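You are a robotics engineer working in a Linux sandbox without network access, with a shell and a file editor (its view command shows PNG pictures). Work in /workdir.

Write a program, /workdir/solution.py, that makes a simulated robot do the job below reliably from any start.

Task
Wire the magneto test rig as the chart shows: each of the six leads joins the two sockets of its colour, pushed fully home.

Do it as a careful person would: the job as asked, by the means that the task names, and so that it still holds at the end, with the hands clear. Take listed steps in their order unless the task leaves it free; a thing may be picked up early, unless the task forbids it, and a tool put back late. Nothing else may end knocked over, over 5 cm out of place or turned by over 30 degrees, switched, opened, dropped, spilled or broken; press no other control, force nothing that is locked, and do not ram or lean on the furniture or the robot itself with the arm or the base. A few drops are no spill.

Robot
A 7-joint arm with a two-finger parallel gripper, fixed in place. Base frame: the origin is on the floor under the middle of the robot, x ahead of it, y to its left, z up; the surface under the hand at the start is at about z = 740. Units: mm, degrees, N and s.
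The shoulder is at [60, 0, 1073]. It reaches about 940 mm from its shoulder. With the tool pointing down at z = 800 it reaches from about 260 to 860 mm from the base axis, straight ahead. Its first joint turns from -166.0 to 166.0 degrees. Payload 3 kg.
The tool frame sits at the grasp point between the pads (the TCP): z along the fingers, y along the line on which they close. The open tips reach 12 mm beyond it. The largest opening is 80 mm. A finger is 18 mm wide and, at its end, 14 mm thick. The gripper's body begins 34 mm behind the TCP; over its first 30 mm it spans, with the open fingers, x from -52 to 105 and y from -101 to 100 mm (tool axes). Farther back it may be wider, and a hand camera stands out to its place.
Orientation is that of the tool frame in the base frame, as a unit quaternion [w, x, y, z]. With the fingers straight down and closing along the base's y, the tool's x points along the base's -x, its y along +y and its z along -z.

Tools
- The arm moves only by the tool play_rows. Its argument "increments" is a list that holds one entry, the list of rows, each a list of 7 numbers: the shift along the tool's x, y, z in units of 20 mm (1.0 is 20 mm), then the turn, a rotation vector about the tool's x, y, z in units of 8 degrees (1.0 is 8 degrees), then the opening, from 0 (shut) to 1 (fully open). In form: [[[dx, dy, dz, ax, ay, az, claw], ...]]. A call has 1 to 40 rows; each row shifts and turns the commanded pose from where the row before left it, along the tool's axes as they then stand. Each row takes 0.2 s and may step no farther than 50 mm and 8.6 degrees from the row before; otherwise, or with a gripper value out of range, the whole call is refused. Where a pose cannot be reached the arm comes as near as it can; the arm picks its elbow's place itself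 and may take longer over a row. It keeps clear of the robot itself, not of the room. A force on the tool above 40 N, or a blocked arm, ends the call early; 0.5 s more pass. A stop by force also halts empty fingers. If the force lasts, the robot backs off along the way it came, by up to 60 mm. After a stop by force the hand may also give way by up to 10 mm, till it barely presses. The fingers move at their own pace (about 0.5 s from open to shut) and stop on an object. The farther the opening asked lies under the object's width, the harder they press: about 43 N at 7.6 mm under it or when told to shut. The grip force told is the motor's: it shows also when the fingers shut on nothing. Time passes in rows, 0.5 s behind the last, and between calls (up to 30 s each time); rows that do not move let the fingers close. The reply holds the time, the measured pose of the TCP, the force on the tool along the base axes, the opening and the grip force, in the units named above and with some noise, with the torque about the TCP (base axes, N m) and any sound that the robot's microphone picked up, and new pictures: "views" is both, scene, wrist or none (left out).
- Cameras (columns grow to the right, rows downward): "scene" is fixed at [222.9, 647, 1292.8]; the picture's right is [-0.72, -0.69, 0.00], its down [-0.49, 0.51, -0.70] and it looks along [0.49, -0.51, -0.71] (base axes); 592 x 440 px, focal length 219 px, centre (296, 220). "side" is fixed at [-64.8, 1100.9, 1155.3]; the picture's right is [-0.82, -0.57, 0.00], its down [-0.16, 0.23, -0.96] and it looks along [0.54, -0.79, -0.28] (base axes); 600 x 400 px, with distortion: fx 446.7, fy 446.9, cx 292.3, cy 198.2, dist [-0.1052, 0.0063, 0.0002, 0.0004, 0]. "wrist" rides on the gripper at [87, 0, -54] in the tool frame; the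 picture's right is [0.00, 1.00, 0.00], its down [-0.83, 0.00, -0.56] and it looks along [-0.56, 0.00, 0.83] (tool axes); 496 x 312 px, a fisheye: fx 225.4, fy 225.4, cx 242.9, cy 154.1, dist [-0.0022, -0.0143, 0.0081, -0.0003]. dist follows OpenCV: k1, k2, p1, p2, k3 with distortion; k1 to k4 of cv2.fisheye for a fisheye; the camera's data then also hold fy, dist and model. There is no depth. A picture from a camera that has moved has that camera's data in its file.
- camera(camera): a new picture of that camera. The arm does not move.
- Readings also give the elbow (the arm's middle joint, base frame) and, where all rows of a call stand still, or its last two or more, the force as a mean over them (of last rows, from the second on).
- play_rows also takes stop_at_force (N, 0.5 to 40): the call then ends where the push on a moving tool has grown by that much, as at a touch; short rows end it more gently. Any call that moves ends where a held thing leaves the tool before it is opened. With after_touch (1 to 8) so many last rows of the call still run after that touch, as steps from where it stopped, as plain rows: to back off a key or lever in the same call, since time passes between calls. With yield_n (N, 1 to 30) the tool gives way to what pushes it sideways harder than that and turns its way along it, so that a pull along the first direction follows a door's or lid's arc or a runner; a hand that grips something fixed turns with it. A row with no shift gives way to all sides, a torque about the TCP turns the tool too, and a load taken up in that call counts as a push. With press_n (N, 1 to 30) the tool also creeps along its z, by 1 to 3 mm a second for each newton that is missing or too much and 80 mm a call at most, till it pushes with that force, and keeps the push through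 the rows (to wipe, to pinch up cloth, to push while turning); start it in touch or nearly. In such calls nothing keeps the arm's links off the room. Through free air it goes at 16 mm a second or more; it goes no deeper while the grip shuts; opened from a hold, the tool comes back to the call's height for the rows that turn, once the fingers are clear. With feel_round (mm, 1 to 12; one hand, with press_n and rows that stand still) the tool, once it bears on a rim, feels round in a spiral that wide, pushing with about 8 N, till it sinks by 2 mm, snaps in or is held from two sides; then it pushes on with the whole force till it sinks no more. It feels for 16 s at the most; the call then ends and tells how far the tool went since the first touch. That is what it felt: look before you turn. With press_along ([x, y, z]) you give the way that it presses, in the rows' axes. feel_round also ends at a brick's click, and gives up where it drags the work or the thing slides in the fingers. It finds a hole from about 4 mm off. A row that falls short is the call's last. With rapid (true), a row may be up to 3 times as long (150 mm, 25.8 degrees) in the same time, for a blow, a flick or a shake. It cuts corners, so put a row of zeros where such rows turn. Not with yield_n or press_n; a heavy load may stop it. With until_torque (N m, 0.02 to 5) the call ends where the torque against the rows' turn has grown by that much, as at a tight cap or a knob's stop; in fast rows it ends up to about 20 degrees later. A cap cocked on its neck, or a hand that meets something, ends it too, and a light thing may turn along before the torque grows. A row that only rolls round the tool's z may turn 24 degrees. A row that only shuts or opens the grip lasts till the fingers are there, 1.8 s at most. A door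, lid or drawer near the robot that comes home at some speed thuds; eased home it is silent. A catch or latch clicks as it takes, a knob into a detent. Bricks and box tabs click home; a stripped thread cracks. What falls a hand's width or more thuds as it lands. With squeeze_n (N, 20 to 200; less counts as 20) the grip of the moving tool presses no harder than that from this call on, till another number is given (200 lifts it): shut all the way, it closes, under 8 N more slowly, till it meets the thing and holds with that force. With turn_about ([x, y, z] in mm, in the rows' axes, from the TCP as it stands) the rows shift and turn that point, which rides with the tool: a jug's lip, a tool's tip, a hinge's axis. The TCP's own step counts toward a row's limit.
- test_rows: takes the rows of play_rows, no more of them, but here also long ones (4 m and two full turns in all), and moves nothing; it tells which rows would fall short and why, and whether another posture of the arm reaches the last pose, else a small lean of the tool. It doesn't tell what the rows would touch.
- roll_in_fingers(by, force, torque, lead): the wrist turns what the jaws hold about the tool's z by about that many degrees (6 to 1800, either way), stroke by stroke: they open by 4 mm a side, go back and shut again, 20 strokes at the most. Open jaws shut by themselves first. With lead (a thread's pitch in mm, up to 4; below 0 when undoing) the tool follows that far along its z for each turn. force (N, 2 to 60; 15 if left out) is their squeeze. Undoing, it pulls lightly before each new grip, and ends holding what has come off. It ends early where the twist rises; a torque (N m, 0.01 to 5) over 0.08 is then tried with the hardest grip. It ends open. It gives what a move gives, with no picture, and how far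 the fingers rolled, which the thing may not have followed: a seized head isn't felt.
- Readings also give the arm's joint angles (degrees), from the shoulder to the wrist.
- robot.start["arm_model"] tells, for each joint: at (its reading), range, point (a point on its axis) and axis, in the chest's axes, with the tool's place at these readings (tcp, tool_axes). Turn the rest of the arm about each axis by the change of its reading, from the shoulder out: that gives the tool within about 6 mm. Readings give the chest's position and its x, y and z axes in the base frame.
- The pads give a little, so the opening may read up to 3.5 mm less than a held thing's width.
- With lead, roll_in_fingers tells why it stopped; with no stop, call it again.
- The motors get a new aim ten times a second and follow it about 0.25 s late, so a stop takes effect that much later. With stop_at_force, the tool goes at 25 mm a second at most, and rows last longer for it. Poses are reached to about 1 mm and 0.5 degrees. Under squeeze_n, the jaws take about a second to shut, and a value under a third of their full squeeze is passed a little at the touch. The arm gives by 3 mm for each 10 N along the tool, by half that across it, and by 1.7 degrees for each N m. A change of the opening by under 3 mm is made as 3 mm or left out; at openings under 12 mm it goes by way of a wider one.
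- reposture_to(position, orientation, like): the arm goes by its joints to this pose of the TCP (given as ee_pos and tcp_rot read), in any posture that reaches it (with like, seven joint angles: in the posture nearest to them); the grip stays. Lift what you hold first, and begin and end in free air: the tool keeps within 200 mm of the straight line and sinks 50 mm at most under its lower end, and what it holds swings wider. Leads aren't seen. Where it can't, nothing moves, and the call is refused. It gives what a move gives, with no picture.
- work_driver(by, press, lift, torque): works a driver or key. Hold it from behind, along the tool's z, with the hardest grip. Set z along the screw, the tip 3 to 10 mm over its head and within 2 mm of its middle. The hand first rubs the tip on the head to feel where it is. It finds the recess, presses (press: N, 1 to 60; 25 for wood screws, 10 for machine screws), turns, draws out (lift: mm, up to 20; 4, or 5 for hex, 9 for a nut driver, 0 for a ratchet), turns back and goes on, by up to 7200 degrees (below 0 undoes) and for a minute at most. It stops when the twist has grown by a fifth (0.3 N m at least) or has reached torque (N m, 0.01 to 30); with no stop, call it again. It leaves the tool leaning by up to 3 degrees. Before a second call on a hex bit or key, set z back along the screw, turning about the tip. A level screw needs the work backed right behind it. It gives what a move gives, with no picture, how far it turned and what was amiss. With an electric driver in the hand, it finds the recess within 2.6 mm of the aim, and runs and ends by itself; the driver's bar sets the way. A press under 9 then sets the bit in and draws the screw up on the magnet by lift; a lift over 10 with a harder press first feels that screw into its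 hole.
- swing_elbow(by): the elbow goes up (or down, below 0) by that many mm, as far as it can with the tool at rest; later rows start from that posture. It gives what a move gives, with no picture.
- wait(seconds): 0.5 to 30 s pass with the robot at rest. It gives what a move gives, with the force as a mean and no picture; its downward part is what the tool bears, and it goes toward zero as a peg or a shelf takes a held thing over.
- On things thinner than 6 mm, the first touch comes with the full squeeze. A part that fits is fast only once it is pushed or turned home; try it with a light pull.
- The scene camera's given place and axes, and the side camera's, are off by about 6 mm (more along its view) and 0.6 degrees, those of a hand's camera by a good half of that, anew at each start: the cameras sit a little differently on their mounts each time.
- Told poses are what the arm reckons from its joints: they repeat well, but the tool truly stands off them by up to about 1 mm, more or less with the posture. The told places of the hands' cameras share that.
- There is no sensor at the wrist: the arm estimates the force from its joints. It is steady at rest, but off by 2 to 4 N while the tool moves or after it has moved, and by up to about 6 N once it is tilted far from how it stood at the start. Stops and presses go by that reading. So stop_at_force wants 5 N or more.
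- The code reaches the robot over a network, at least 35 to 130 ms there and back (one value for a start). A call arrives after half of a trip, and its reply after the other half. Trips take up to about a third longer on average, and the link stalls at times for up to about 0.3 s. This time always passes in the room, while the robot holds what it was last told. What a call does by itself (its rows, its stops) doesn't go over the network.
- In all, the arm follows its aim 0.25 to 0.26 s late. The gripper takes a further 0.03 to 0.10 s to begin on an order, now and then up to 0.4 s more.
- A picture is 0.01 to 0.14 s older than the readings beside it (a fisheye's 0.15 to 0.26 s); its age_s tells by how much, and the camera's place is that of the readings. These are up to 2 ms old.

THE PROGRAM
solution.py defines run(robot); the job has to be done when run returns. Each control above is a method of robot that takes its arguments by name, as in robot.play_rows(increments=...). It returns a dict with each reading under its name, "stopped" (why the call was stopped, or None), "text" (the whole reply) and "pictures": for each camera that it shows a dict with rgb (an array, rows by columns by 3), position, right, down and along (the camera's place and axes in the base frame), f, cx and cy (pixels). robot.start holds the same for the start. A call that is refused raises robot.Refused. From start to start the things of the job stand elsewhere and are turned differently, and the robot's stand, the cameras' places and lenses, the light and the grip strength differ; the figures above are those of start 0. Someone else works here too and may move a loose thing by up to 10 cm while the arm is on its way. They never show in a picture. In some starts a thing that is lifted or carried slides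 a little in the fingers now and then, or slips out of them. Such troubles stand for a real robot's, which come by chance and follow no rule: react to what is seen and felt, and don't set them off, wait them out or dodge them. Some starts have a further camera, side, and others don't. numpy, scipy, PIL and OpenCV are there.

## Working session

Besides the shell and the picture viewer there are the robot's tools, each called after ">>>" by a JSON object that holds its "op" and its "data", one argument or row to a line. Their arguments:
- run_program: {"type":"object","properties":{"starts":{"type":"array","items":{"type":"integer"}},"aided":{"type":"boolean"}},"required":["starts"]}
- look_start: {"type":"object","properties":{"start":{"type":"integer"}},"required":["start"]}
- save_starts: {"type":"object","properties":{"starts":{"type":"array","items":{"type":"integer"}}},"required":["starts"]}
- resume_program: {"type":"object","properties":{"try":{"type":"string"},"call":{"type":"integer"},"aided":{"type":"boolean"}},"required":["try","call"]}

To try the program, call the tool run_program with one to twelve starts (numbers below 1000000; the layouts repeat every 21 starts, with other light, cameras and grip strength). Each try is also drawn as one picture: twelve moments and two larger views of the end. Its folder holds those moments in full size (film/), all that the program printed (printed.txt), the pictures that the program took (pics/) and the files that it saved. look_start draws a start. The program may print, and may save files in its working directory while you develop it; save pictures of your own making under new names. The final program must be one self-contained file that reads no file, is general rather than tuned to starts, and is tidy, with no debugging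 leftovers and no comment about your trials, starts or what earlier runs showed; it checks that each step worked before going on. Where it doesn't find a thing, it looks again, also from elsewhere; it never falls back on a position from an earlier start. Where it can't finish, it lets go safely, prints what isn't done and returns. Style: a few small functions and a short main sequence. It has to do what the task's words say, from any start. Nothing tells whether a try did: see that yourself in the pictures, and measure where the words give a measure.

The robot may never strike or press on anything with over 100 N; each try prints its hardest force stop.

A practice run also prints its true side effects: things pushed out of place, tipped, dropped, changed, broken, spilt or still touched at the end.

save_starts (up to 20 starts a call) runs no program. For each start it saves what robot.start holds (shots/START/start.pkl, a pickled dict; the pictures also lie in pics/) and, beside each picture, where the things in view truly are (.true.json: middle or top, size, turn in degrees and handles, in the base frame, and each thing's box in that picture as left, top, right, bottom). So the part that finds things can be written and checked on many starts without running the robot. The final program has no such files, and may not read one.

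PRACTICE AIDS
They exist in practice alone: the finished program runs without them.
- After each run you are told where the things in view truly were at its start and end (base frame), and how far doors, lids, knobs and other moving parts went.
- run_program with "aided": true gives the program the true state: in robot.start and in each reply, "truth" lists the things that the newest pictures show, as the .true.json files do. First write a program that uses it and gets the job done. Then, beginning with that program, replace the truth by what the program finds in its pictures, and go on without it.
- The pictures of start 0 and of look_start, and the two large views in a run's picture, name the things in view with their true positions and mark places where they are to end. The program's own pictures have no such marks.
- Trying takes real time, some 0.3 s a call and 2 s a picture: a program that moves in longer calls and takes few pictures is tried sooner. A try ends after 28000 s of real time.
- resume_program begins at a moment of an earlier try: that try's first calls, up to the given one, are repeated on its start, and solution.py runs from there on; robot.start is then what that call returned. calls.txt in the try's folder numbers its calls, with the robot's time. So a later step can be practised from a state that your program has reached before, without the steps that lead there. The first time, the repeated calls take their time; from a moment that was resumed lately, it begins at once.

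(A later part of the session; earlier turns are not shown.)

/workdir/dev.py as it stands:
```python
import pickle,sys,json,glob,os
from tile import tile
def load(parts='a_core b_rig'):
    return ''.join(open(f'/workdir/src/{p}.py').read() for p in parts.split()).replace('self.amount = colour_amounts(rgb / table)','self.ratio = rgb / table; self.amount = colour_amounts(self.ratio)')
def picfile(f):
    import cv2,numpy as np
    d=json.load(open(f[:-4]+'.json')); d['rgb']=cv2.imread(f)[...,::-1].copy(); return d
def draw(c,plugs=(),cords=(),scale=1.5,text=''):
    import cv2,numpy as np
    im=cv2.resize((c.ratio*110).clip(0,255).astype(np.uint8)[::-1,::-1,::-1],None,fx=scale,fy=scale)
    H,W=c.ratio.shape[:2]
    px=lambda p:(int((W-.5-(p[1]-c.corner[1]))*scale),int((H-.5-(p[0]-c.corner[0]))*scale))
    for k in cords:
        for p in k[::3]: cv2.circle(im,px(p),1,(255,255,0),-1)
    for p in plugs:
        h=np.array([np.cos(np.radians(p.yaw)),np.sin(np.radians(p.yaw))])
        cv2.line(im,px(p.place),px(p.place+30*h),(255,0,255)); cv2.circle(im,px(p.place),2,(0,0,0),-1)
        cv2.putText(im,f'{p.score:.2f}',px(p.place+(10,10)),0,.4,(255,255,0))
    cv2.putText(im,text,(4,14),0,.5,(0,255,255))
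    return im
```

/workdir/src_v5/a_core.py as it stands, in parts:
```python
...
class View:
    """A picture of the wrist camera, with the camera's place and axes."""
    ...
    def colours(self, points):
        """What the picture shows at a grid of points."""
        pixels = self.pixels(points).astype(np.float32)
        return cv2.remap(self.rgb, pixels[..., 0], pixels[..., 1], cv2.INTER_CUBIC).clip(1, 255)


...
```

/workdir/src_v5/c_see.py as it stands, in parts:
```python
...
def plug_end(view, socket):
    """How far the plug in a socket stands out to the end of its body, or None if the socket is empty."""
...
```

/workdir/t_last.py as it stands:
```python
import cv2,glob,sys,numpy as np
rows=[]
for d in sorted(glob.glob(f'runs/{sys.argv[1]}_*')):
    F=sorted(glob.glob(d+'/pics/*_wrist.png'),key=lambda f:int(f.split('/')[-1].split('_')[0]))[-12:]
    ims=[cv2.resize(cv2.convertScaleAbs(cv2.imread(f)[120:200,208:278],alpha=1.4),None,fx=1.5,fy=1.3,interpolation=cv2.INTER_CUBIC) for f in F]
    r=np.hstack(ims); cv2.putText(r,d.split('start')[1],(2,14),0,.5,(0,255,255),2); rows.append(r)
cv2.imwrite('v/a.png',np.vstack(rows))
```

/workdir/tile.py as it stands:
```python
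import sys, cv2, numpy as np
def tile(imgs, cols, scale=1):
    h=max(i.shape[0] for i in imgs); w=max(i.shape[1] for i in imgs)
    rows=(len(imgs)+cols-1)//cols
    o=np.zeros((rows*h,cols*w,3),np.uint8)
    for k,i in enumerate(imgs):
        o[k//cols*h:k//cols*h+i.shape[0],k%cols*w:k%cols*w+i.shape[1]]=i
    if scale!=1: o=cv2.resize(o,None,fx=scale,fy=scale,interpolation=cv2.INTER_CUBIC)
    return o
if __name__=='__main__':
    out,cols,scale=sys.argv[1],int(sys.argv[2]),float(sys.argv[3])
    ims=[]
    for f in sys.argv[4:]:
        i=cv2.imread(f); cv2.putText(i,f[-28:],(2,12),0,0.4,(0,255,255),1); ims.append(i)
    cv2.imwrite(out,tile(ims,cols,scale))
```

View /workdir/v/a.png

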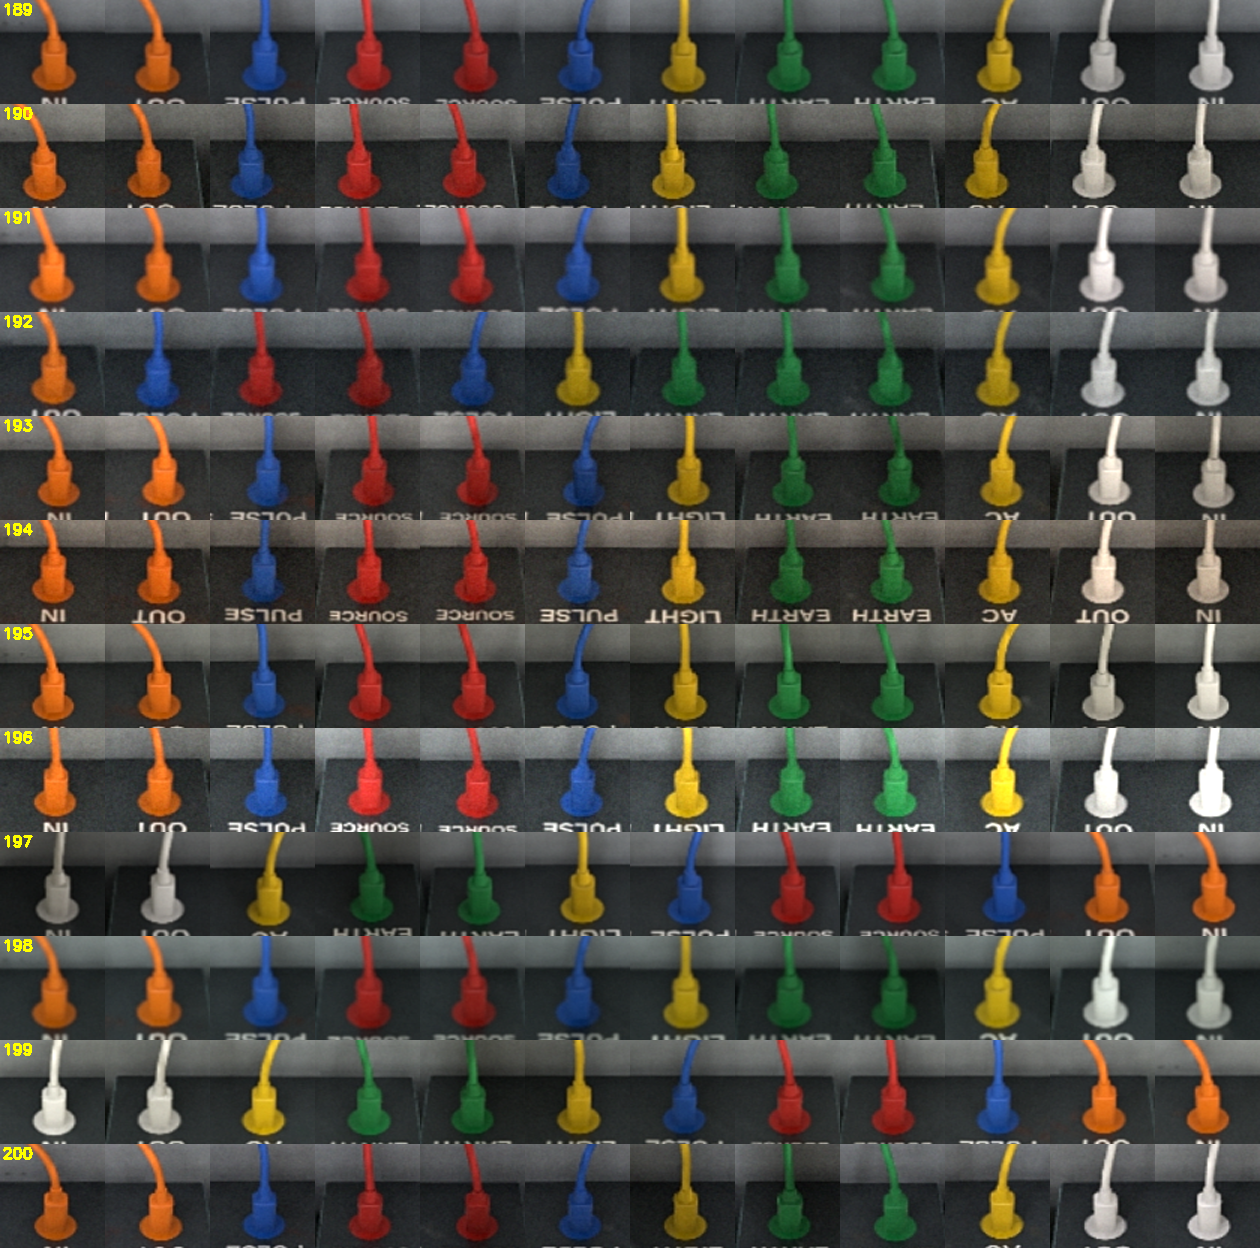

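>>> {"op": "run_program", "data": {
  "starts": [201,202,203,204,205,206,207,208,209,1013,2011,654321]
}}

```text
start 201: the program ran to its end; ended at 1056 s after 713 calls; force stops 0; side effects: none; picture: runs/049_start201/film.png
truly, at the start (base frame, mm): orange lead middle [644.0, 76.0, 742.0]; orange plug middle [773.0, 178.0, 746.0], turned -29.0 degrees; orange plug middle [514.0, -27.0, 746.0], turned -17.0 degrees; blue lead middle [704.0, 173.0, 742.0]; blue plug middle [816.0, 294.0, 746.0], turned 120.0 degrees; blue plug middle [592.0, 51.0, 746.0], turned 122.0 degrees; red lead middle [590.0, 185.0, 742.0]; red plug middle [679.0, 324.0, 746.0], turned -15.0 degrees; red plug middle [500.0, 46.0, 746.0], turned -8.0 degrees; yellow lead middle [236.0, -236.0, 742.0]; yellow plug middle [315.0, -91.0, 746.0], turned 137.0 degrees; yellow plug middle [157.0, -380.0, 746.0], turned 138.0 degrees; green lead middle [354.0, -295.0, 742.0]; green plug middle [479.0, -186.0, 746.0], turned -105.0 degrees; green plug middle [230.0, -403.0, 746.0], turned -72.0 degrees; white lead middle [434.0, -186.0, 742.0]
truly, at the end (base frame, mm): orange lead middle [736.0, 90.0, 762.0]; orange plug middle [835.0, 105.0, 785.0], turned -111.0 degrees; orange plug middle [769.0, 40.0, 785.0], turned -114.0 degrees; blue lead middle [621.0, -1.0, 764.0]; blue plug middle [609.0, -120.0, 785.0], turned -107.0 degrees; blue plug middle [733.0, 3.0, 785.0], turned 20.0 degrees; red lead middle [614.0, 8.0, 764.0]; red plug middle [646.0, -83.0, 785.0], turned -121.0 degrees; red plug middle [696.0, -34.0, 785.0], turned 45.0 degrees; yellow lead middle [461.0, -158.0, 769.0]; yellow plug middle [450.0, -280.0, 785.0], turned -60.0 degrees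; yellow plug middle [573.0, -157.0, 785.0], turned 57.0 degrees; green lead middle [453.0, -152.0, 763.0]; green plug middle [536.0, -194.0, 785.0], turned -117.0 degrees; green plug middle [486.0, -243.0, 785.0], turned -139.0 degrees; white lead middle [326.0, -282.0, 763.0]
Trying again: the green plug did not go in.
All six leads are wired.

start 202: the program ran to its end; ended at 915 s after 642 calls; force stops 0; side effects: none; picture: runs/049_start202/film.png
truly, at the start (base frame, mm): orange lead middle [502.0, 480.0, 742.0]; orange plug middle [470.0, 641.0, 746.0], turned 34.0 degrees; orange plug middle [535.0, 318.0, 746.0], turned 46.0 degrees; blue lead middle [450.0, 471.0, 742.0]; blue plug middle [412.0, 631.0, 746.0], turned 176.0 degrees; blue plug middle [487.0, 310.0, 746.0], turned 178.0 degrees; red lead middle [300.0, 486.0, 742.0]; red plug middle [290.0, 650.0, 746.0], turned 21.0 degrees; red plug middle [309.0, 321.0, 746.0], turned 29.0 degrees; yellow lead middle [355.0, 46.0, 742.0]; yellow plug middle [363.0, 211.0, 746.0], turned 162.0 degrees; yellow plug middle [345.0, -118.0, 746.0], turned 163.0 degrees; green lead middle [389.0, 57.0, 742.0]; green plug middle [393.0, 222.0, 746.0], turned 30.0 degrees; green plug middle [384.0, -108.0, 746.0], turned 24.0 degrees; white lead middle [439.0, 52.0, 742.0]
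truly, at the end (base frame, mm): orange lead middle [506.0, 533.0, 762.0]; orange plug middle [566.0, 615.0, 785.0], turned -81.0 degrees; orange plug middle [566.0, 522.0, 785.0], turned 52.0 degrees; blue lead middle [489.0, 389.0, 765.0]; blue plug middle [566.0, 296.0, 785.0], turned -35.0 degrees; blue plug middle [566.0, 470.0, 785.0], turned 81.0 degrees; red lead middle [479.0, 389.0, 764.0]; red plug middle [566.0, 348.0, 785.0], turned -64.0 degrees; red plug middle [566.0, 418.0, 785.0], turned 65.0 degrees; yellow lead middle [487.0, 163.0, 769.0]; yellow plug middle [566.0, 70.0, 785.0], turned 78.0 degrees; yellow plug middle [566.0, 244.0, 785.0], turned 91.0 degrees; green lead middle [479.0, 164.0, 763.0]; green plug middle [566.0, 192.0, 785.0], turned -86.0 degrees; green plug middle [566.0, 122.0, 785.0], turned -146.0 degrees; white lead middle [480.0, -19.0, 763.0]
All six leads are wired.

start 203: the program ran to its end; ended at 954 s after 678 calls; force stops 0; side effects: none; picture: runs/049_start203/film.png
truly, at the start (base frame, mm): orange lead middle [325.0, 549.0, 744.0]; orange plug middle [219.0, 672.0, 746.0], turned -35.0 degrees; orange plug middle [396.0, 402.0, 746.0], turned -72.0 degrees; blue lead middle [353.0, 480.0, 742.0]; blue plug middle [241.0, 598.0, 746.0], turned -72.0 degrees; blue plug middle [468.0, 363.0, 746.0], turned -71.0 degrees; red lead middle [298.0, 403.0, 742.0]; red plug middle [150.0, 477.0, 746.0], turned 81.0 degrees; red plug middle [446.0, 330.0, 746.0], turned 89.0 degrees; yellow lead middle [469.0, 151.0, 742.0]; yellow plug middle [365.0, 279.0, 746.0], turned -155.0 degrees; yellow plug middle [573.0, 23.0, 746.0], turned -155.0 degrees; green lead middle [658.0, 152.0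, 742.0]; green plug middle [510.0, 220.0, 746.0], turned 73.0 degrees; green plug middle [796.0, 69.0, 746.0], turned 7.0 degrees; white lead middle [667.0, 114.0, 744.0]
truly, at the end (base frame, mm): orange lead middle [287.0, 534.0, 764.0]; orange plug middle [319.0, 623.0, 785.0], turned -15.0 degrees; orange plug middle [385.0, 557.0, 785.0], turned 63.0 degrees; blue lead middle [424.0, 407.0, 769.0]; blue plug middle [544.0, 397.0, 785.0], turned 108.0 degrees; blue plug middle [421.0, 520.0, 785.0], turned 43.0 degrees; red lead middle [417.0, 403.0, 763.0]; red plug middle [458.0, 484.0, 785.0], turned 138.0 degrees; red plug middle [508.0, 434.0, 785.0], turned -71.0 degrees; yellow lead middle [583.0, 248.0, 770.0]; yellow plug middle [581.0, 361.0, 785.0], turned 60.0 degrees; yellow plug middle [704.0, 238.0, 785.0], turned 12.0 degrees; green lead middle [578.0, 240.0, 763.0]; green plug middle [618.0, 324.0, 785.0], turned 30.0 degrees; green plug middle [668.0, 274.0, 785.0], turned -55.0 degrees; white lead middle [712.0, 106.0, 766.0]
All six leads are wired.

start 204: the program ran to its end; ended at 1026 s after 667 calls; force stops 0; side effects: none; picture: runs/049_start204/film.png
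truly, at the start (base frame, mm): orange lead middle [397.0, 521.0, 742.0]; orange plug middle [418.0, 685.0, 746.0], turned 86.0 degrees; orange plug middle [391.0, 357.0, 746.0], turned 122.0 degrees; blue lead middle [410.0, 521.0, 744.0]; blue plug middle [372.0, 681.0, 746.0], turned 102.0 degrees; blue plug middle [450.0, 361.0, 746.0], turned 19.0 degrees; red lead middle [326.0, 559.0, 742.0]; red plug middle [322.0, 724.0, 746.0], turned 19.0 degrees; red plug middle [330.0, 394.0, 746.0], turned 27.0 degrees; yellow lead middle [256.0, 128.0, 742.0]; yellow plug middle [261.0, 293.0, 746.0], turned 164.0 degrees; yellow plug middle [251.0, -37.0, 746.0], turned 165.0 degrees; green lead middle [414.0, -45.0, 744.0]; green plug middle [489.0, 101.0, 746.0], turned -123.0 degrees; green plug middle [355.0, -199.0, 746.0], turned 164.0 degrees; white lead middle [451.0, 65.0, 742.0]
truly, at the end (base frame, mm): orange lead middle [457.0, 534.0, 761.0]; orange plug middle [516.0, 615.0, 785.0], turned -80.0 degrees; orange plug middle [516.0, 522.0, 785.0], turned 33.0 degrees; blue lead middle [472.0, 370.0, 764.0]; blue plug middle [516.0, 470.0, 785.0], turned -70.0 degrees; blue plug middle [516.0, 296.0, 785.0], turned 94.0 degrees; red lead middle [452.0, 348.0, 761.0]; red plug middle [516.0, 418.0, 785.0], turned -69.0 degrees; red plug middle [516.0, 348.0, 785.0], turned 116.0 degrees; yellow lead middle [438.0, 163.0, 769.0]; yellow plug middle [516.0, 70.0, 785.0], turned -61.0 degrees; yellow plug middle [516.0, 244.0, 785.0], turned 32.0 degrees; green lead middle [429.0, 164.0, 763.0]; green plug middle [516.0, 192.0, 785.0], turned -35.0 degrees; green plug middle [516.0, 122.0, 785.0], turned -130.0 degrees; white lead middle [430.0, -19.0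, 764.0]
All six leads are wired.

start 205: the program ran to its end; ended at 1019 s after 714 calls; force stops 0; side effects: none; picture: runs/049_start205/film.png
truly, at the start (base frame, mm): orange lead middle [590.0, 526.0, 742.0]; orange plug middle [575.0, 690.0, 746.0], turned 28.0 degrees; orange plug middle [632.0, 367.0, 746.0], turned -178.0 degrees; blue lead middle [562.0, 430.0, 742.0]; blue plug middle [523.0, 591.0, 746.0], turned 102.0 degrees; blue plug middle [604.0, 271.0, 746.0], turned 137.0 degrees; red lead middle [492.0, 531.0, 742.0]; red plug middle [459.0, 692.0, 746.0], turned 29.0 degrees; red plug middle [525.0, 369.0, 746.0], turned 37.0 degrees; yellow lead middle [452.0, -39.0, 742.0]; yellow plug middle [407.0, 120.0, 746.0], turned -179.0 degrees; yellow plug middle [497.0, -198.0, 746.0], turned -178.0 degrees; green lead middle [504.0, 80.0, 742.0]; green plug middle [528.0, 242.0, 746.0], turned 87.0 degrees; green plug middle [506.0, -83.0, 746.0], turned -150.0 degrees; white lead middle [542.0, 87.0, 744.0]
truly, at the end (base frame, mm): orange lead middle [608.0, 532.0, 761.0]; orange plug middle [666.0, 615.0, 785.0], turned 88.0 degrees; orange plug middle [666.0, 522.0, 785.0], turned 2.0 degrees; blue lead middle [590.0, 390.0, 763.0]; blue plug middle [666.0, 296.0, 785.0], turned 173.0 degrees; blue plug middle [666.0, 470.0, 785.0], turned 94.0 degrees; red lead middle [579.0, 390.0, 764.0]; red plug middle [666.0, 348.0, 785.0], turned -84.0 degrees; red plug middle [666.0, 418.0, 785.0], turned 62.0 degrees; yellow lead middle [587.0, 162.0, 771.0]; yellow plug middle [666.0, 244.0, 785.0], turned -142.0 degrees; yellow plug middle [666.0, 70.0, 785.0], turned -120.0 degrees; green lead middle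 [578.0, 163.0, 763.0]; green plug middle [666.0, 192.0, 785.0], turned -61.0 degrees; green plug middle [666.0, 122.0, 785.0], turned 92.0 degrees; white lead middle [580.0, -18.0, 764.0]
All six leads are wired.

start 206: the program ran to its end; ended at 923 s after 650 calls; force stops 1, the hardest at 44 N; side effects: none; picture: runs/049_start206/film.png
truly, at the start (base frame, mm): orange lead middle [599.0, 436.0, 742.0]; orange plug middle [560.0, 596.0, 746.0], turned 37.0 degrees; orange plug middle [639.0, 275.0, 746.0], turned 49.0 degrees; blue lead middle [508.0, 506.0, 742.0]; blue plug middle [507.0, 671.0, 746.0], turned 163.0 degrees; blue plug middle [510.0, 341.0, 746.0], turned 165.0 degrees; red lead middle [420.0, 361.0, 742.0]; red plug middle [441.0, 525.0, 746.0], turned 10.0 degrees; red plug middle [399.0, 198.0, 746.0], turned 18.0 degrees; yellow lead middle [429.0, -43.0, 742.0]; yellow plug middle [430.0, 122.0, 746.0], turned 165.0 degrees; yellow plug middle [428.0, -208.0, 746.0], turned 166.0 degrees; green lead middle [559.0, -35.0, 742.0]; green plug middle [511.0, 124.0, 746.0], turned 48.0 degrees; green plug middle [607.0, -192.0, 746.0], turned 43.0 degrees; white lead middle [505.0, 38.0, 742.0]
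truly, at the end (base frame, mm): orange lead middle [607.0, 484.0, 760.0]; orange plug middle [666.0, 565.0, 785.0], turned -77.0 degrees; orange plug middle [666.0, 472.0, 785.0], turned 146.0 degrees; blue lead middle [589.0, 339.0, 764.0]; blue plug middle [666.0, 246.0, 785.0], turned -63.0 degrees; blue plug middle [666.0, 420.0, 785.0], turned 96.0 degrees; red lead middle [579.0, 340.0, 764.0]; red plug middle [666.0, 298.0, 785.0], turned -90.0 degrees; red plug middle [666.0, 368.0, 785.0], turned 68.0 degrees; yellow lead middle [587.0, 112.0, 771.0]; yellow plug middle [666.0, 20.0, 785.0], turned -30.0 degrees; yellow plug middle [666.0, 194.0, 785.0], turned -10.0 degrees; green lead middle [578.0, 113.0, 763.0]; green plug middle [666.0, 142.0, 785.0], turned -76.0 degrees; green plug middle [666.0, 72.0, 785.0], turned 174.0 degrees; white lead middle [580.0, -68.0, 764.0]
All six leads are wired.

start 207: the program ran to its end; ended at 1000 s after 705 calls; force stops 0; side effects: none; picture: runs/049_start207/film.png
truly, at the start (base frame, mm): orange lead middle [479.0, 578.0, 742.0]; orange plug middle [484.0, 743.0, 746.0], turned 21.0 degrees; orange plug middle [474.0, 413.0, 746.0], turned 33.0 degrees; blue lead middle [339.0, 606.0, 742.0]; blue plug middle [347.0, 771.0, 746.0], turned 90.0 degrees; blue plug middle [328.0, 442.0, 746.0], turned 107.0 degrees; red lead middle [315.0, 679.0, 742.0]; red plug middle [301.0, 843.0, 746.0], turned 51.0 degrees; red plug middle [327.0, 514.0, 746.0], turned 65.0 degrees; yellow lead middle [310.0, 53.0, 742.0]; yellow plug middle [272.0, 214.0, 746.0], turned 179.0 degrees; yellow plug middle [348.0, -107.0, 746.0], turned 180.0 degrees; green lead middle [425.0, 232.0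, 742.0]; green plug middle [384.0, 392.0, 746.0], turned 46.0 degrees; green plug middle [466.0, 73.0, 746.0], turned 40.0 degrees; white lead middle [342.0, 210.0, 742.0]
truly, at the end (base frame, mm): orange lead middle [456.0, 636.0, 759.0]; orange plug middle [516.0, 715.0, 785.0], turned -92.0 degrees; blue lead middle [474.0, 468.0, 765.0]; blue plug middle [516.0, 396.0, 785.0], turned -180.0 degrees; blue plug middle [516.0, 570.0, 785.0], turned 115.0 degrees; red lead middle [452.0, 448.0, 762.0]; red plug middle [516.0, 448.0, 785.0], turned -129.0 degrees; red plug middle [516.0, 518.0, 785.0], turned 95.0 degrees; yellow lead middle [437.0, 261.0, 771.0]; yellow plug middle [516.0, 344.0, 785.0], turned -93.0 degrees; yellow plug middle [516.0, 170.0, 785.0], turned 138.0 degrees; green lead middle [428.0, 262.0, 763.0]; green plug middle [516.0, 292.0, 785.0], turned -86.0 degrees; green plug middle [516.0, 222.0, 785.0], turned 130.0 degrees; white lead middle [430.0, 81.0, 763.0]; white plug middle [516.0, 25.0, 785.0], turned -77.0 degrees
All six leads are wired.

start 208: the program ran to its end; ended at 958 s after 673 calls; force stops 0; side effects: none; picture: runs/049_start208/film.png
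truly, at the start (base frame, mm): orange lead middle [582.0, 326.0, 742.0]; orange plug middle [544.0, 487.0, 746.0], turned 36.0 degrees; orange plug middle [620.0, 165.0, 746.0], turned 48.0 degrees; blue lead middle [620.0, 481.0, 742.0]; blue plug middle [617.0, 646.0, 746.0], turned 164.0 degrees; blue plug middle [623.0, 316.0, 746.0], turned 166.0 degrees; red lead middle [423.0, 428.0, 742.0]; red plug middle [449.0, 591.0, 746.0], turned 9.0 degrees; red plug middle [398.0, 265.0, 746.0], turned 16.0 degrees; yellow lead middle [535.0, 118.0, 742.0]; yellow plug middle [532.0, 283.0, 746.0], turned 167.0 degrees; yellow plug middle [539.0, -47.0, 746.0], turned 168.0 degrees; green lead middle [599.0, 106.0, 742.0]; green plug middle [576.0, 270.0, 746.0], turned 39.0 degrees; green plug middle [622.0, -57.0, 746.0], turned 34.0 degrees; white lead middle [580.0, -52.0, 742.0]
truly, at the end (base frame, mm): orange lead middle [606.0, 485.0, 762.0]; orange plug middle [666.0, 565.0, 785.0], turned 89.0 degrees; orange plug middle [666.0, 472.0, 785.0], turned 89.0 degrees; blue lead middle [589.0, 340.0, 766.0]; blue plug middle [666.0, 420.0, 785.0], turned 19.0 degrees; blue plug middle [666.0, 246.0, 785.0], turned -180.0 degrees; red lead middle [579.0, 339.0, 764.0]; red plug middle [666.0, 298.0, 785.0], turned 67.0 degrees; red plug middle [666.0, 368.0, 785.0], turned 95.0 degrees; yellow lead middle [590.0, 112.0, 764.0]; yellow plug middle [666.0, 20.0, 785.0], turned 32.0 degrees; yellow plug middle [666.0, 194.0, 785.0], turned 101.0 degrees; green lead middle [578.0, 113.0, 764.0]; green plug middle [666.0, 142.0, 785.0], turned 76.0 degrees; green plug middle [666.0, 72.0, 785.0], turned 61.0 degrees; white lead middle [580.0, -69.0, 763.0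]
All six leads are wired.

start 209: the program ran to its end; ended at 1246 s after 833 calls; force stops 4, the hardest at 48 N; side effects: none; picture: runs/049_start209/film.png
truly, at the start (base frame, mm): orange lead middle [493.0, 462.0, 742.0]; orange plug middle [502.0, 627.0, 746.0], turned 19.0 degrees; orange plug middle [483.0, 297.0, 746.0], turned 31.0 degrees; blue lead middle [448.0, 502.0, 742.0]; blue plug middle [452.0, 667.0, 746.0], turned 161.0 degrees; blue plug middle [444.0, 337.0, 746.0], turned 163.0 degrees; red lead middle [364.0, 516.0, 742.0]; red plug middle [354.0, 681.0, 746.0], turned 21.0 degrees; red plug middle [375.0, 351.0, 746.0], turned 29.0 degrees; yellow lead middle [451.0, -32.0, 742.0]; yellow plug middle [405.0, 127.0, 746.0], turned -178.0 degrees; yellow plug middle [497.0, -190.0, 746.0], turned -177.0 degrees; green lead middle [568.0, 0.0, 742.0]; green plug middle [578.0, 165.0, 746.0], turned 28.0 degrees; green plug middle [559.0, -164.0, 746.0], turned 23.0 degrees; white lead middle [522.0, 70.0, 742.0]
truly, at the end (base frame, mm): orange lead middle [560.0, 533.0, 764.0]; orange plug middle [616.0, 615.0, 785.0], turned -90.0 degrees; orange plug middle [616.0, 522.0, 785.0], turned -90.0 degrees; blue lead middle [541.0, 389.0, 762.0]; blue plug middle [616.0, 296.0, 785.0], turned 36.0 degrees; blue plug middle [616.0, 470.0, 785.0], turned 72.0 degrees; red lead middle [546.0, 352.0, 763.0]; red plug middle [616.0, 418.0, 785.0], turned -69.0 degrees; red plug middle [616.0, 348.0, 785.0], turned 35.0 degrees; yellow lead middle [536.0, 161.0, 771.0]; yellow plug middle [616.0, 244.0, 785.0], turned -133.0 degrees; yellow plug middle [616.0, 70.0, 785.0], turned -110.0 degrees; green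 lead middle [529.0, 165.0, 764.0]; green plug middle [615.0, 122.0, 785.0], turned -120.0 degrees; green plug middle [616.0, 192.0, 785.0], turned 91.0 degrees; white lead middle [530.0, -19.0, 764.0]
Trying again: the orange plug did not go in.
Trying again: the orange plug has slipped in the fingers.
Trying again: the orange plug has slipped in the fingers.
All six leads are wired.

start 1013: the program ran to its end; ended at 982 s after 696 calls; force stops 0; side effects: none; picture: runs/049_start1013/film.png
truly, at the start (base frame, mm): orange lead middle [740.0, 17.0, 742.0]; orange plug middle [835.0, 151.0, 746.0], turned -78.0 degrees; orange plug middle [649.0, -121.0, 746.0], turned -68.0 degrees; blue lead middle [752.0, 36.0, 744.0]; blue plug middle [902.0, 105.0, 746.0], turned -30.0 degrees; blue plug middle [596.0, -15.0, 746.0], turned 111.0 degrees; red lead middle [615.0, 65.0, 742.0]; red plug middle [709.0, 201.0, 746.0], turned -17.0 degrees; red plug middle [521.0, -71.0, 746.0], turned -9.0 degrees; yellow lead middle [338.0, -369.0, 744.0]; yellow plug middle [429.0, -232.0, 746.0], turned -69.0 degrees; yellow plug middle [251.0, -510.0, 746.0], turned -122.0 degrees; green lead middle [357.0, -396.0, 742.0]; green plug middle [471.0, -280.0, 746.0], turned 141.0 degrees; green plug middle [218.0, -479.0, 746.0], turned -96.0 degrees; white lead middle [492.0, -292.0, 742.0]
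truly, at the end (base frame, mm): orange lead middle [806.0, 20.0, 761.0]; orange plug middle [906.0, 35.0, 785.0], turned 43.0 degrees; orange plug middle [840.0, -31.0, 785.0], turned 44.0 degrees; blue lead middle [691.0, -71.0, 765.0]; blue plug middle [803.0, -68.0, 785.0], turned -124.0 degrees; blue plug middle [680.0, -191.0, 785.0], turned 108.0 degrees; red lead middle [685.0, -63.0, 764.0]; red plug middle [717.0, -154.0, 785.0], turned -117.0 degrees; red plug middle [767.0, -104.0, 785.0], turned 30.0 degrees; yellow lead middle [534.0, -231.0, 763.0]; yellow plug middle [520.0, -351.0, 785.0], turned 30.0 degrees; yellow plug middle [643.0, -228.0, 785.0], turned 52.0 degrees; green lead middle [525.0, -223.0, 763.0]; green plug middle [607.0, -264.0, 785.0], turned -155.0 degrees; green plug middle [557.0, -314.0, 785.0], turned 79.0 degrees; white lead middle [397.0, -353.0, 763.0]
All six leads are wired.

start 2011: the program ran to its end; ended at 969 s after 696 calls; force stops 1, the hardest at 40 N; side effects: none; picture: runs/049_start2011/film.png
truly, at the start (base frame, mm): orange lead middle [590.0, 526.0, 742.0]; orange plug middle [575.0, 690.0, 746.0], turned 28.0 degrees; orange plug middle [632.0, 367.0, 746.0], turned -178.0 degrees; blue lead middle [562.0, 430.0, 742.0]; blue plug middle [523.0, 591.0, 746.0], turned 102.0 degrees; blue plug middle [604.0, 271.0, 746.0], turned 137.0 degrees; red lead middle [492.0, 531.0, 742.0]; red plug middle [459.0, 692.0, 746.0], turned 29.0 degrees; red plug middle [525.0, 369.0, 746.0], turned 37.0 degrees; yellow lead middle [452.0, -39.0, 742.0]; yellow plug middle [407.0, 120.0, 746.0], turned -179.0 degrees; yellow plug middle [497.0, -198.0, 746.0], turned -178.0 degrees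; green lead middle [504.0, 80.0, 742.0]; green plug middle [528.0, 242.0, 746.0], turned 87.0 degrees; green plug middle [506.0, -83.0, 746.0], turned -150.0 degrees; white lead middle [542.0, 87.0, 744.0]
truly, at the end (base frame, mm): orange lead middle [607.0, 534.0, 760.0]; orange plug middle [666.0, 615.0, 785.0], turned 88.0 degrees; orange plug middle [666.0, 522.0, 785.0], turned 162.0 degrees; blue lead middle [627.0, 368.0, 766.0]; blue plug middle [666.0, 296.0, 785.0], turned 88.0 degrees; blue plug middle [666.0, 470.0, 785.0], turned -135.0 degrees; red lead middle [578.0, 386.0, 763.0]; red plug middle [666.0, 348.0, 785.0], turned -74.0 degrees; red plug middle [666.0, 418.0, 785.0], turned 92.0 degrees; yellow lead middle [588.0, 164.0, 770.0]; yellow plug middle [666.0, 70.0, 785.0], turned 147.0 degrees; yellow plug middle [666.0, 244.0, 785.0], turned 99.0 degrees; green lead middle [579.0, 162.0, 763.0]; green plug middle [666.0, 122.0, 785.0], turned 49.0 degrees; green plug middle [666.0, 192.0, 785.0], turned 107.0 degrees; white lead middle [580.0, -18.0, 764.0]
All six leads are wired.

start 654321: the program ran to its end; ended at 1033 s after 697 calls; force stops 0; side effects: none; picture: runs/049_start654321/film.png
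truly, at the start (base frame, mm): orange lead middle [518.0, 402.0, 742.0]; orange plug middle [538.0, 565.0, 746.0], turned 16.0 degrees; orange plug middle [499.0, 238.0, 746.0], turned 28.0 degrees; blue lead middle [450.0, 475.0, 742.0]; blue plug middle [485.0, 636.0, 746.0], turned 150.0 degrees; blue plug middle [415.0, 314.0, 746.0], turned 152.0 degrees; red lead middle [344.0, 558.0, 742.0]; red plug middle [382.0, 718.0, 746.0], turned 5.0 degrees; red plug middle [306.0, 397.0, 746.0], turned 12.0 degrees; yellow lead middle [339.0, 94.0, 742.0]; yellow plug middle [316.0, 257.0, 746.0], turned 173.0 degrees; yellow plug middle [361.0, -69.0, 746.0], turned 174.0 degrees; green lead middle [380.0, 57.0, 742.0]; green plug middle [352.0, 219.0, 746.0], turned 41.0 degrees; green plug middle [409.0, -106.0, 746.0], turned 36.0 degrees; white lead middle [513.0, -33.0, 742.0]
truly, at the end (base frame, mm): orange lead middle [505.0, 535.0, 759.0]; orange plug middle [566.0, 522.0, 785.0], turned -105.0 degrees; orange plug middle [566.0, 615.0, 785.0], turned 101.0 degrees; blue lead middle [490.0, 388.0, 762.0]; blue plug middle [566.0, 296.0, 785.0], turned 62.0 degrees; blue plug middle [566.0, 470.0, 785.0], turned 107.0 degrees; red lead middle [479.0, 389.0, 763.0]; red plug middle [566.0, 348.0, 785.0], turned 47.0 degrees; red plug middle [566.0, 418.0, 785.0], turned 48.0 degrees; yellow lead middle [488.0, 162.0, 769.0]; yellow plug middle [566.0, 70.0, 785.0], turned 20.0 degrees; yellow plug middle [566.0, 244.0, 785.0], turned 40.0 degrees; green lead middle [479.0, 163.0, 763.0]; green plug middle [566.0, 192.0, 785.0], turned 64.0 degrees; green plug middle [566.0, 122.0, 785.0], turned -119.0 degrees; white lead middle [480.0, -19.0, 763.0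]
All six leads are wired.
```

```bash
cd /workdir && cmp solution.py sol_048.py && echo same && python3 t_last.py 049; cat t_depth.py; python3 - <<'E'
L=[l.split() for l in open('runs/049_start209/calls.txt')]
s=''
for l in L:
    s+={'play_rows':'p','test_rows':'t','camera':'C','reposture_to':'R'}.get(l[3],'?')
for i in range(0,len(s),100): print(i+1,L[i][1],s[i:i+100])
E
```

```text
same
import glob,re,sys
for d in sorted(sum([glob.glob(f'runs/{r}_*') for r in sys.argv[1:]],[])):
    try: T=open(d+'/trace.txt').read()
    except: continue
    for blk in T.split('  wire ')[1:]:
        blk=re.split(r'    end |\nS\d',blk)[0]
        ev=[]
        for l in blk.split('\n'):
            m=re.match(r'\s+\[(-?\d+) (-?\d+) (-?\d+) (-?\d+) (-?\d+) (-?\d+)\] (\S*) \| (.*) gap ([\d.]+)',l)
            if m and int(m[3])>40 and int(m[1])>-60: ev.append(f"{m[1]}/{m[5]}{'S' if m[7] else ''}{'f' if 'row' in m[8] or 'feel' in m[8] else ''}{'L'+m[8][9:11] if 'LIMIT' in m[8] else ''}{'n' if m[8]=='None' else ''}{'' if float(m[9])>10 else ' g'+m[9]}")
            elif 'feel' in l: ev.append('FEEL')
            elif '!!' in l: ev.append('!!')
            elif 'push_again' in l: ev.append('AGAIN')
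        if ev and 'S' not in ev[0] and ev[0]!='!!': print(d[5:],blk.split('\n')[0][:11],' '.join(ev))
1 0.1 tpCtpCtpCtpCtpCtpCtpCtpCtpCpRtpCtpCtpCtpCtpCttpCptttppCppppppppCpCtpppppptpCpRtpCtpCtpCtpCtpCttpCptt
101 134.5 tppCppppCpCpppCpCtpppppppptpCpRtpCtpCtpCtpCtpCttpCptttppCppppppppCpCtpppppptpCpttpCtpCtpCtpCtpCtpCpt
201 288.5 ttpppCpppppppCpCtpppppptpCpttpCtpCtpCtpCtpCtpCptttppCppppppppCpCtppppppppppppppppppRpttpCtpCtpCtpCtp
301 449.1 CtpCptttppCppppppppCpCtpppppptpCptpCtpCtpCtpCtpCttpCptttppCpppppppCpCtppppppptpCptpCtpCtpCtpCtpCttpC
401 594.8 ptttppCppppppppCpCtpppppptpCptpCtpCtpCtpCtpCttpCpRtttppCpppppppCpCtpppppptpCptpCtpCtpCtpCtpCttpCpttt
501 749.1 ppCppppppppCpCtpppppptpCpttpCtpCtpCtpCtpCtpCptttpppCpppppppCpCtpppppptpCpRttpCtpCtpCtpCtpCtpCptttppC
601 906.4 ppppppppCpCpppppRpttpCtpCtpCtpCtpCtpCptttppCppppppppppttpCtpCtpCtpCtpCtpCptttttppCppppppppCpCpppppRp
701 1077.5 ttpCtpCtpCtpCtpCtpCptttppCppppppppCpCtpppppptpCpttpCtpCtpCtpCtpCtpCptttpppCpppppppCpCtpppppptpCtpCtp
801 1225.7 CtpCtpCtpCtpCtpCtpCtpCtpCtpCtpCpR
```

View /workdir/v/a.png

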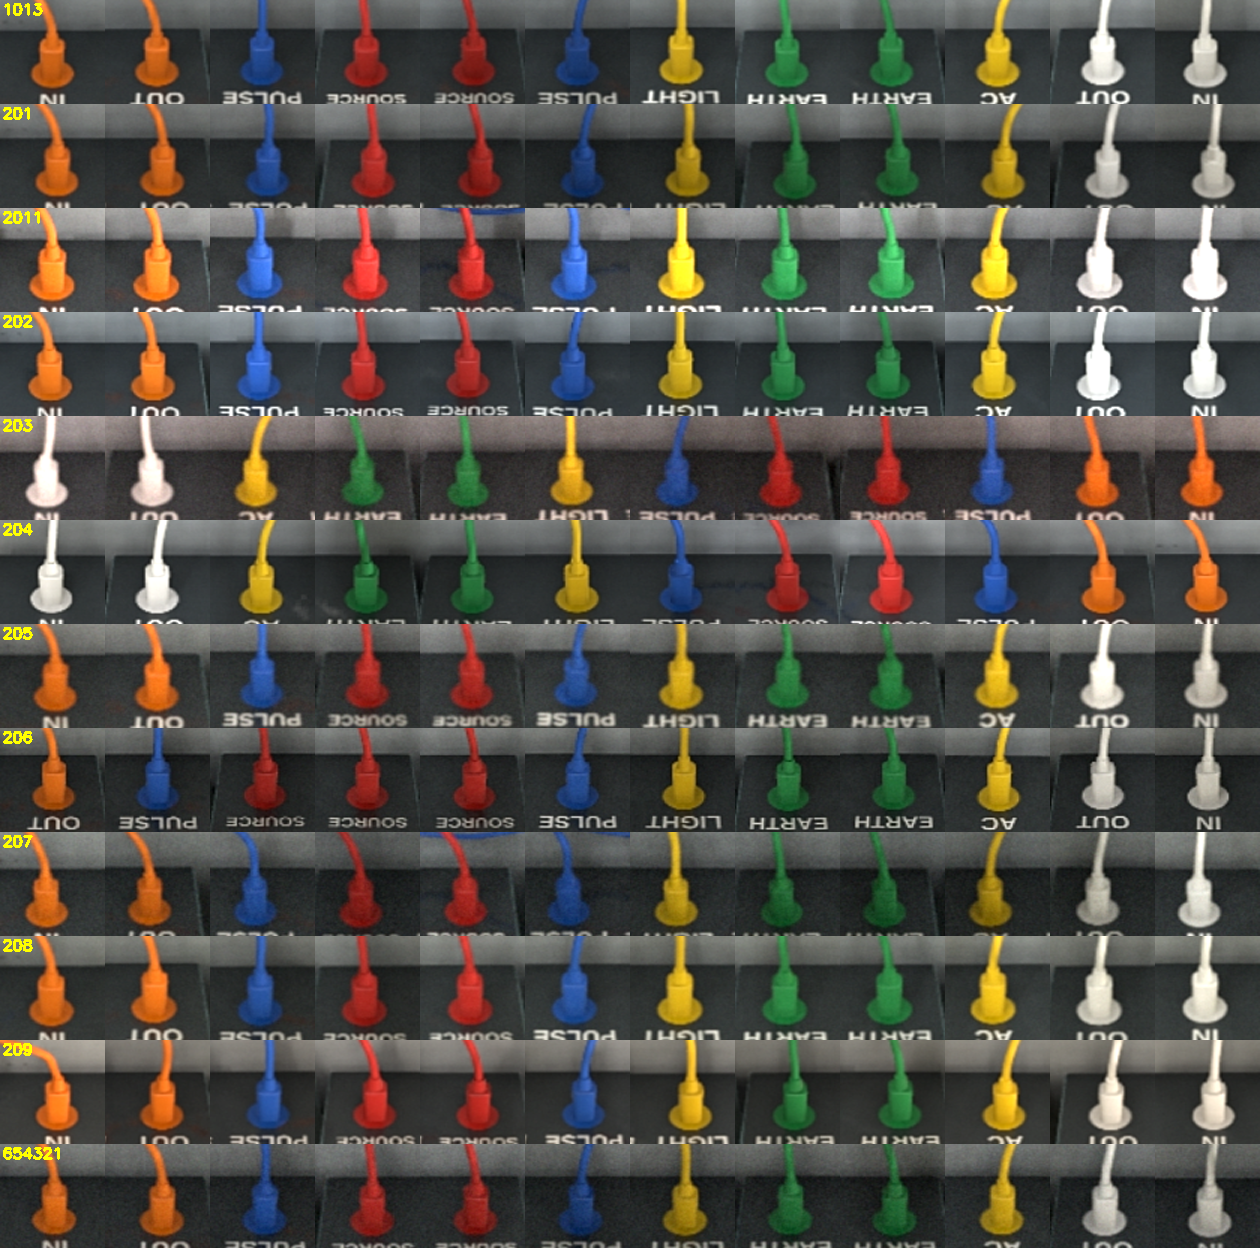

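```bash
cd /workdir && ls runs/049_start209/pics | head -6; cat runs/049_start209/pics/$(ls runs/049_start209/pics | grep json | tail -1); cat > t_seat.py <<'E'
# the looks at sockets in a run without a log: rows = runs, each look with its call number and the plug's end
import sys,glob,json,cv2,numpy as np
from dev import *
exec(load('a_core b_rig c_see'))
from PIL import Image
rows=[]
for spec in sys.argv[1:]:
    run,x0,y0=spec.split(':'); x0,y0=float(x0),float(y0); ims=[]
    for f in sorted(glob.glob(f'runs/{run}/pics/*_wrist.png'),key=lambda f:int(f.split('/')[-1].split('_')[0])):
        j=json.load(open(f[:-4]+'.json')); j=j.get('camera',j)
        p=np.array(j['position'])-(x0,y0,740)
        if not (150<p[2]<185 and -165<p[0]<-135 and abs(j['right'][1])>.95): continue
        pic=dict(j,rgb=np.array(Image.open(f).convert('RGB')))
        v=View(pic,p,np.array([j['right'],j['down'],j['along']]))
        Y=np.array([345,252,200,26,148,78,-26,-200,-78,-148,-252,-345]); y=Y[np.abs(Y-p[1]).argmin()]
        xs,ys=np.meshgrid(np.arange(-45,5,.2),np.arange(-14,14,.25),indexing='ij')
        im=v.colours(np.stack([xs,y+ys,np.full(xs.shape,39.5)],-1))[...,::-1].astype(np.uint8).copy()
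        print(run,f.split('/')[-1][:4],y,plug_end(v,np.array([0,y,45.])))
        ims.append((y,f.split('/')[-1].split('_')[0],im))
E
python3 t_seat.py 049_start209:625:270 049_start206:675:220 048_start192:575:270 | sort -s -k1,1 -k3,3n | awk '{k=$1" "$3; if(k!=p){printf "\n%s:",k; p=k}; printf " %s=%s",$2,$4}'
```

```text
000_scene.json
000_scene.png
000_side.json
000_side.png
000_wrist.json
000_wrist.png
{"position": [474.2, -73.7, 908.4], "right": [0.0036, 1.0, -0.0019], "down": [0.7129, -0.0013, 0.7012], "along": [0.7012, -0.004, -0.7129], "f": 225.4, "cx": 242.9, "cy": 154.1, "fy": 225.4, "dist": [-0.0022, -0.0143, 0.0081, -0.0003], "model": "fisheye", "age_s": 0.243}
048_start192 -345: 126_=22.25 737_=22.25
048_start192 -252: 178_=22.25 734_=22.25
048_start192 -200: 537_=22.75 731_=22.25
048_start192 -148: 438_=22.25 728_=22.25
048_start192 -78: 487_=22.25 711_=22.25 725_=22.25
048_start192 -26: 587_=22.25 708_=22.25
048_start192 26: 231_=22.25 705_=22.25
048_start192 78: 637_=22.25 702_=22.25
048_start192 148: 687_=22.25 699_=22.25
048_start192 200: 283_=22.25 696_=22.25
048_start192 252: 388_=22.25 693_=22.25
048_start192 345: 336_=22.25 690_=22.25
049_start206 -345: 404_=28.0 701_=28.5
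049_start206 -252: 453_=28.0 698_=27.25
049_start206 -200: 503_=28.5 695_=28.75
049_start206 -148: 146_=28.0 692_=28.25
049_start206 -78: 091_=27.5 689_=28.5
049_start206 -26: 553_=28.0 686_=28.0
049_start206 26: 200_=28.0 683_=26.0
049_start206 78: 603_=28.75 667_=27.75 680_=28.0
049_start206 148: 651_=28.0 663_=28.0
049_start206 200: 251_=27.5 660_=28.0
049_start206 252: 354_=28.5 657_=28.5
049_start206 345: 302_=28.0 654_=27.75
049_start209 -345: 373_=22.25 888_=22.25
049_start209 -252: 423_=22.25 885_=22.25
049_start209 -200: 473_=22.25 882_=22.25
049_start209 -148: 153_=22.25 879_=22.25
049_start209 -78: 091_=22.25 876_=22.25
049_start209 -26: 523_=22.25 873_=22.25
049_start209 26: 208_=22.25 870_=22.25
049_start209 78: 622_=22.25 867_=22.25
049_start209 148: 573_=22.25 864_=22.25
049_start209 200: 260_=22.25 861_=22.25
049_start209 252: 852_=22.25 858_=22.25
049_start209 345: 803_=22.25 855_=22.25
```

```bash
cd /workdir && python3 - <<'E'
import cv2,numpy as np
rows=[]
for run,ids in (('049_start209',(91,876,153,879,473,882)),('048_start192',(487,711,725,438,728,731)),('049_start206',(603,667,680,651,663,660))):
    ims=[]
    for i in ids:
        im=cv2.imread(f'runs/{run}/pics/{i:03d}_wrist.png')[125:200,218:272]
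        im=cv2.resize(cv2.convertScaleAbs(im,alpha=1.6),None,fx=4.5,fy=4.5,interpolation=cv2.INTER_CUBIC)
        cv2.putText(im,f'{run[-3:]}/{i}',(3,16),0,.55,(0,255,255),2); ims.append(im)
    rows.append(np.hstack(ims))
cv2.imwrite('v/b.png',np.vstack(rows))
E
sed -n '115,146p' runs/049_start209/calls.txt | tr '\n' ';'
```

```text
115 169.5 s camera;116 172.2 s play_rows;117 172.3 s camera;118 172.4 s test_rows;119 173.8 s play_rows;120 177.3 s play_rows;121 178.5 s play_rows;122 180.3 s play_rows;123 181.5 s play_rows;124 182.7 s play_rows;125 184.5 s play_rows;126 186.3 s play_rows;127 186.4 s test_rows;128 187.6 s play_rows;129 187.7 s camera;130 189.4 s play_rows;131 193.2 s reposture_to;132 193.2 s test_rows;133 196.1 s play_rows;134 196.1 s camera;135 196.2 s test_rows;136 198.2 s play_rows;137 198.3 s camera;138 198.4 s test_rows;139 200.4 s play_rows;140 200.5 s camera;141 200.6 s test_rows;142 202.6 s play_rows;143 202.7 s camera;144 202.8 s test_rows;145 204.8 s play_rows;146 204.8 s camera;
```

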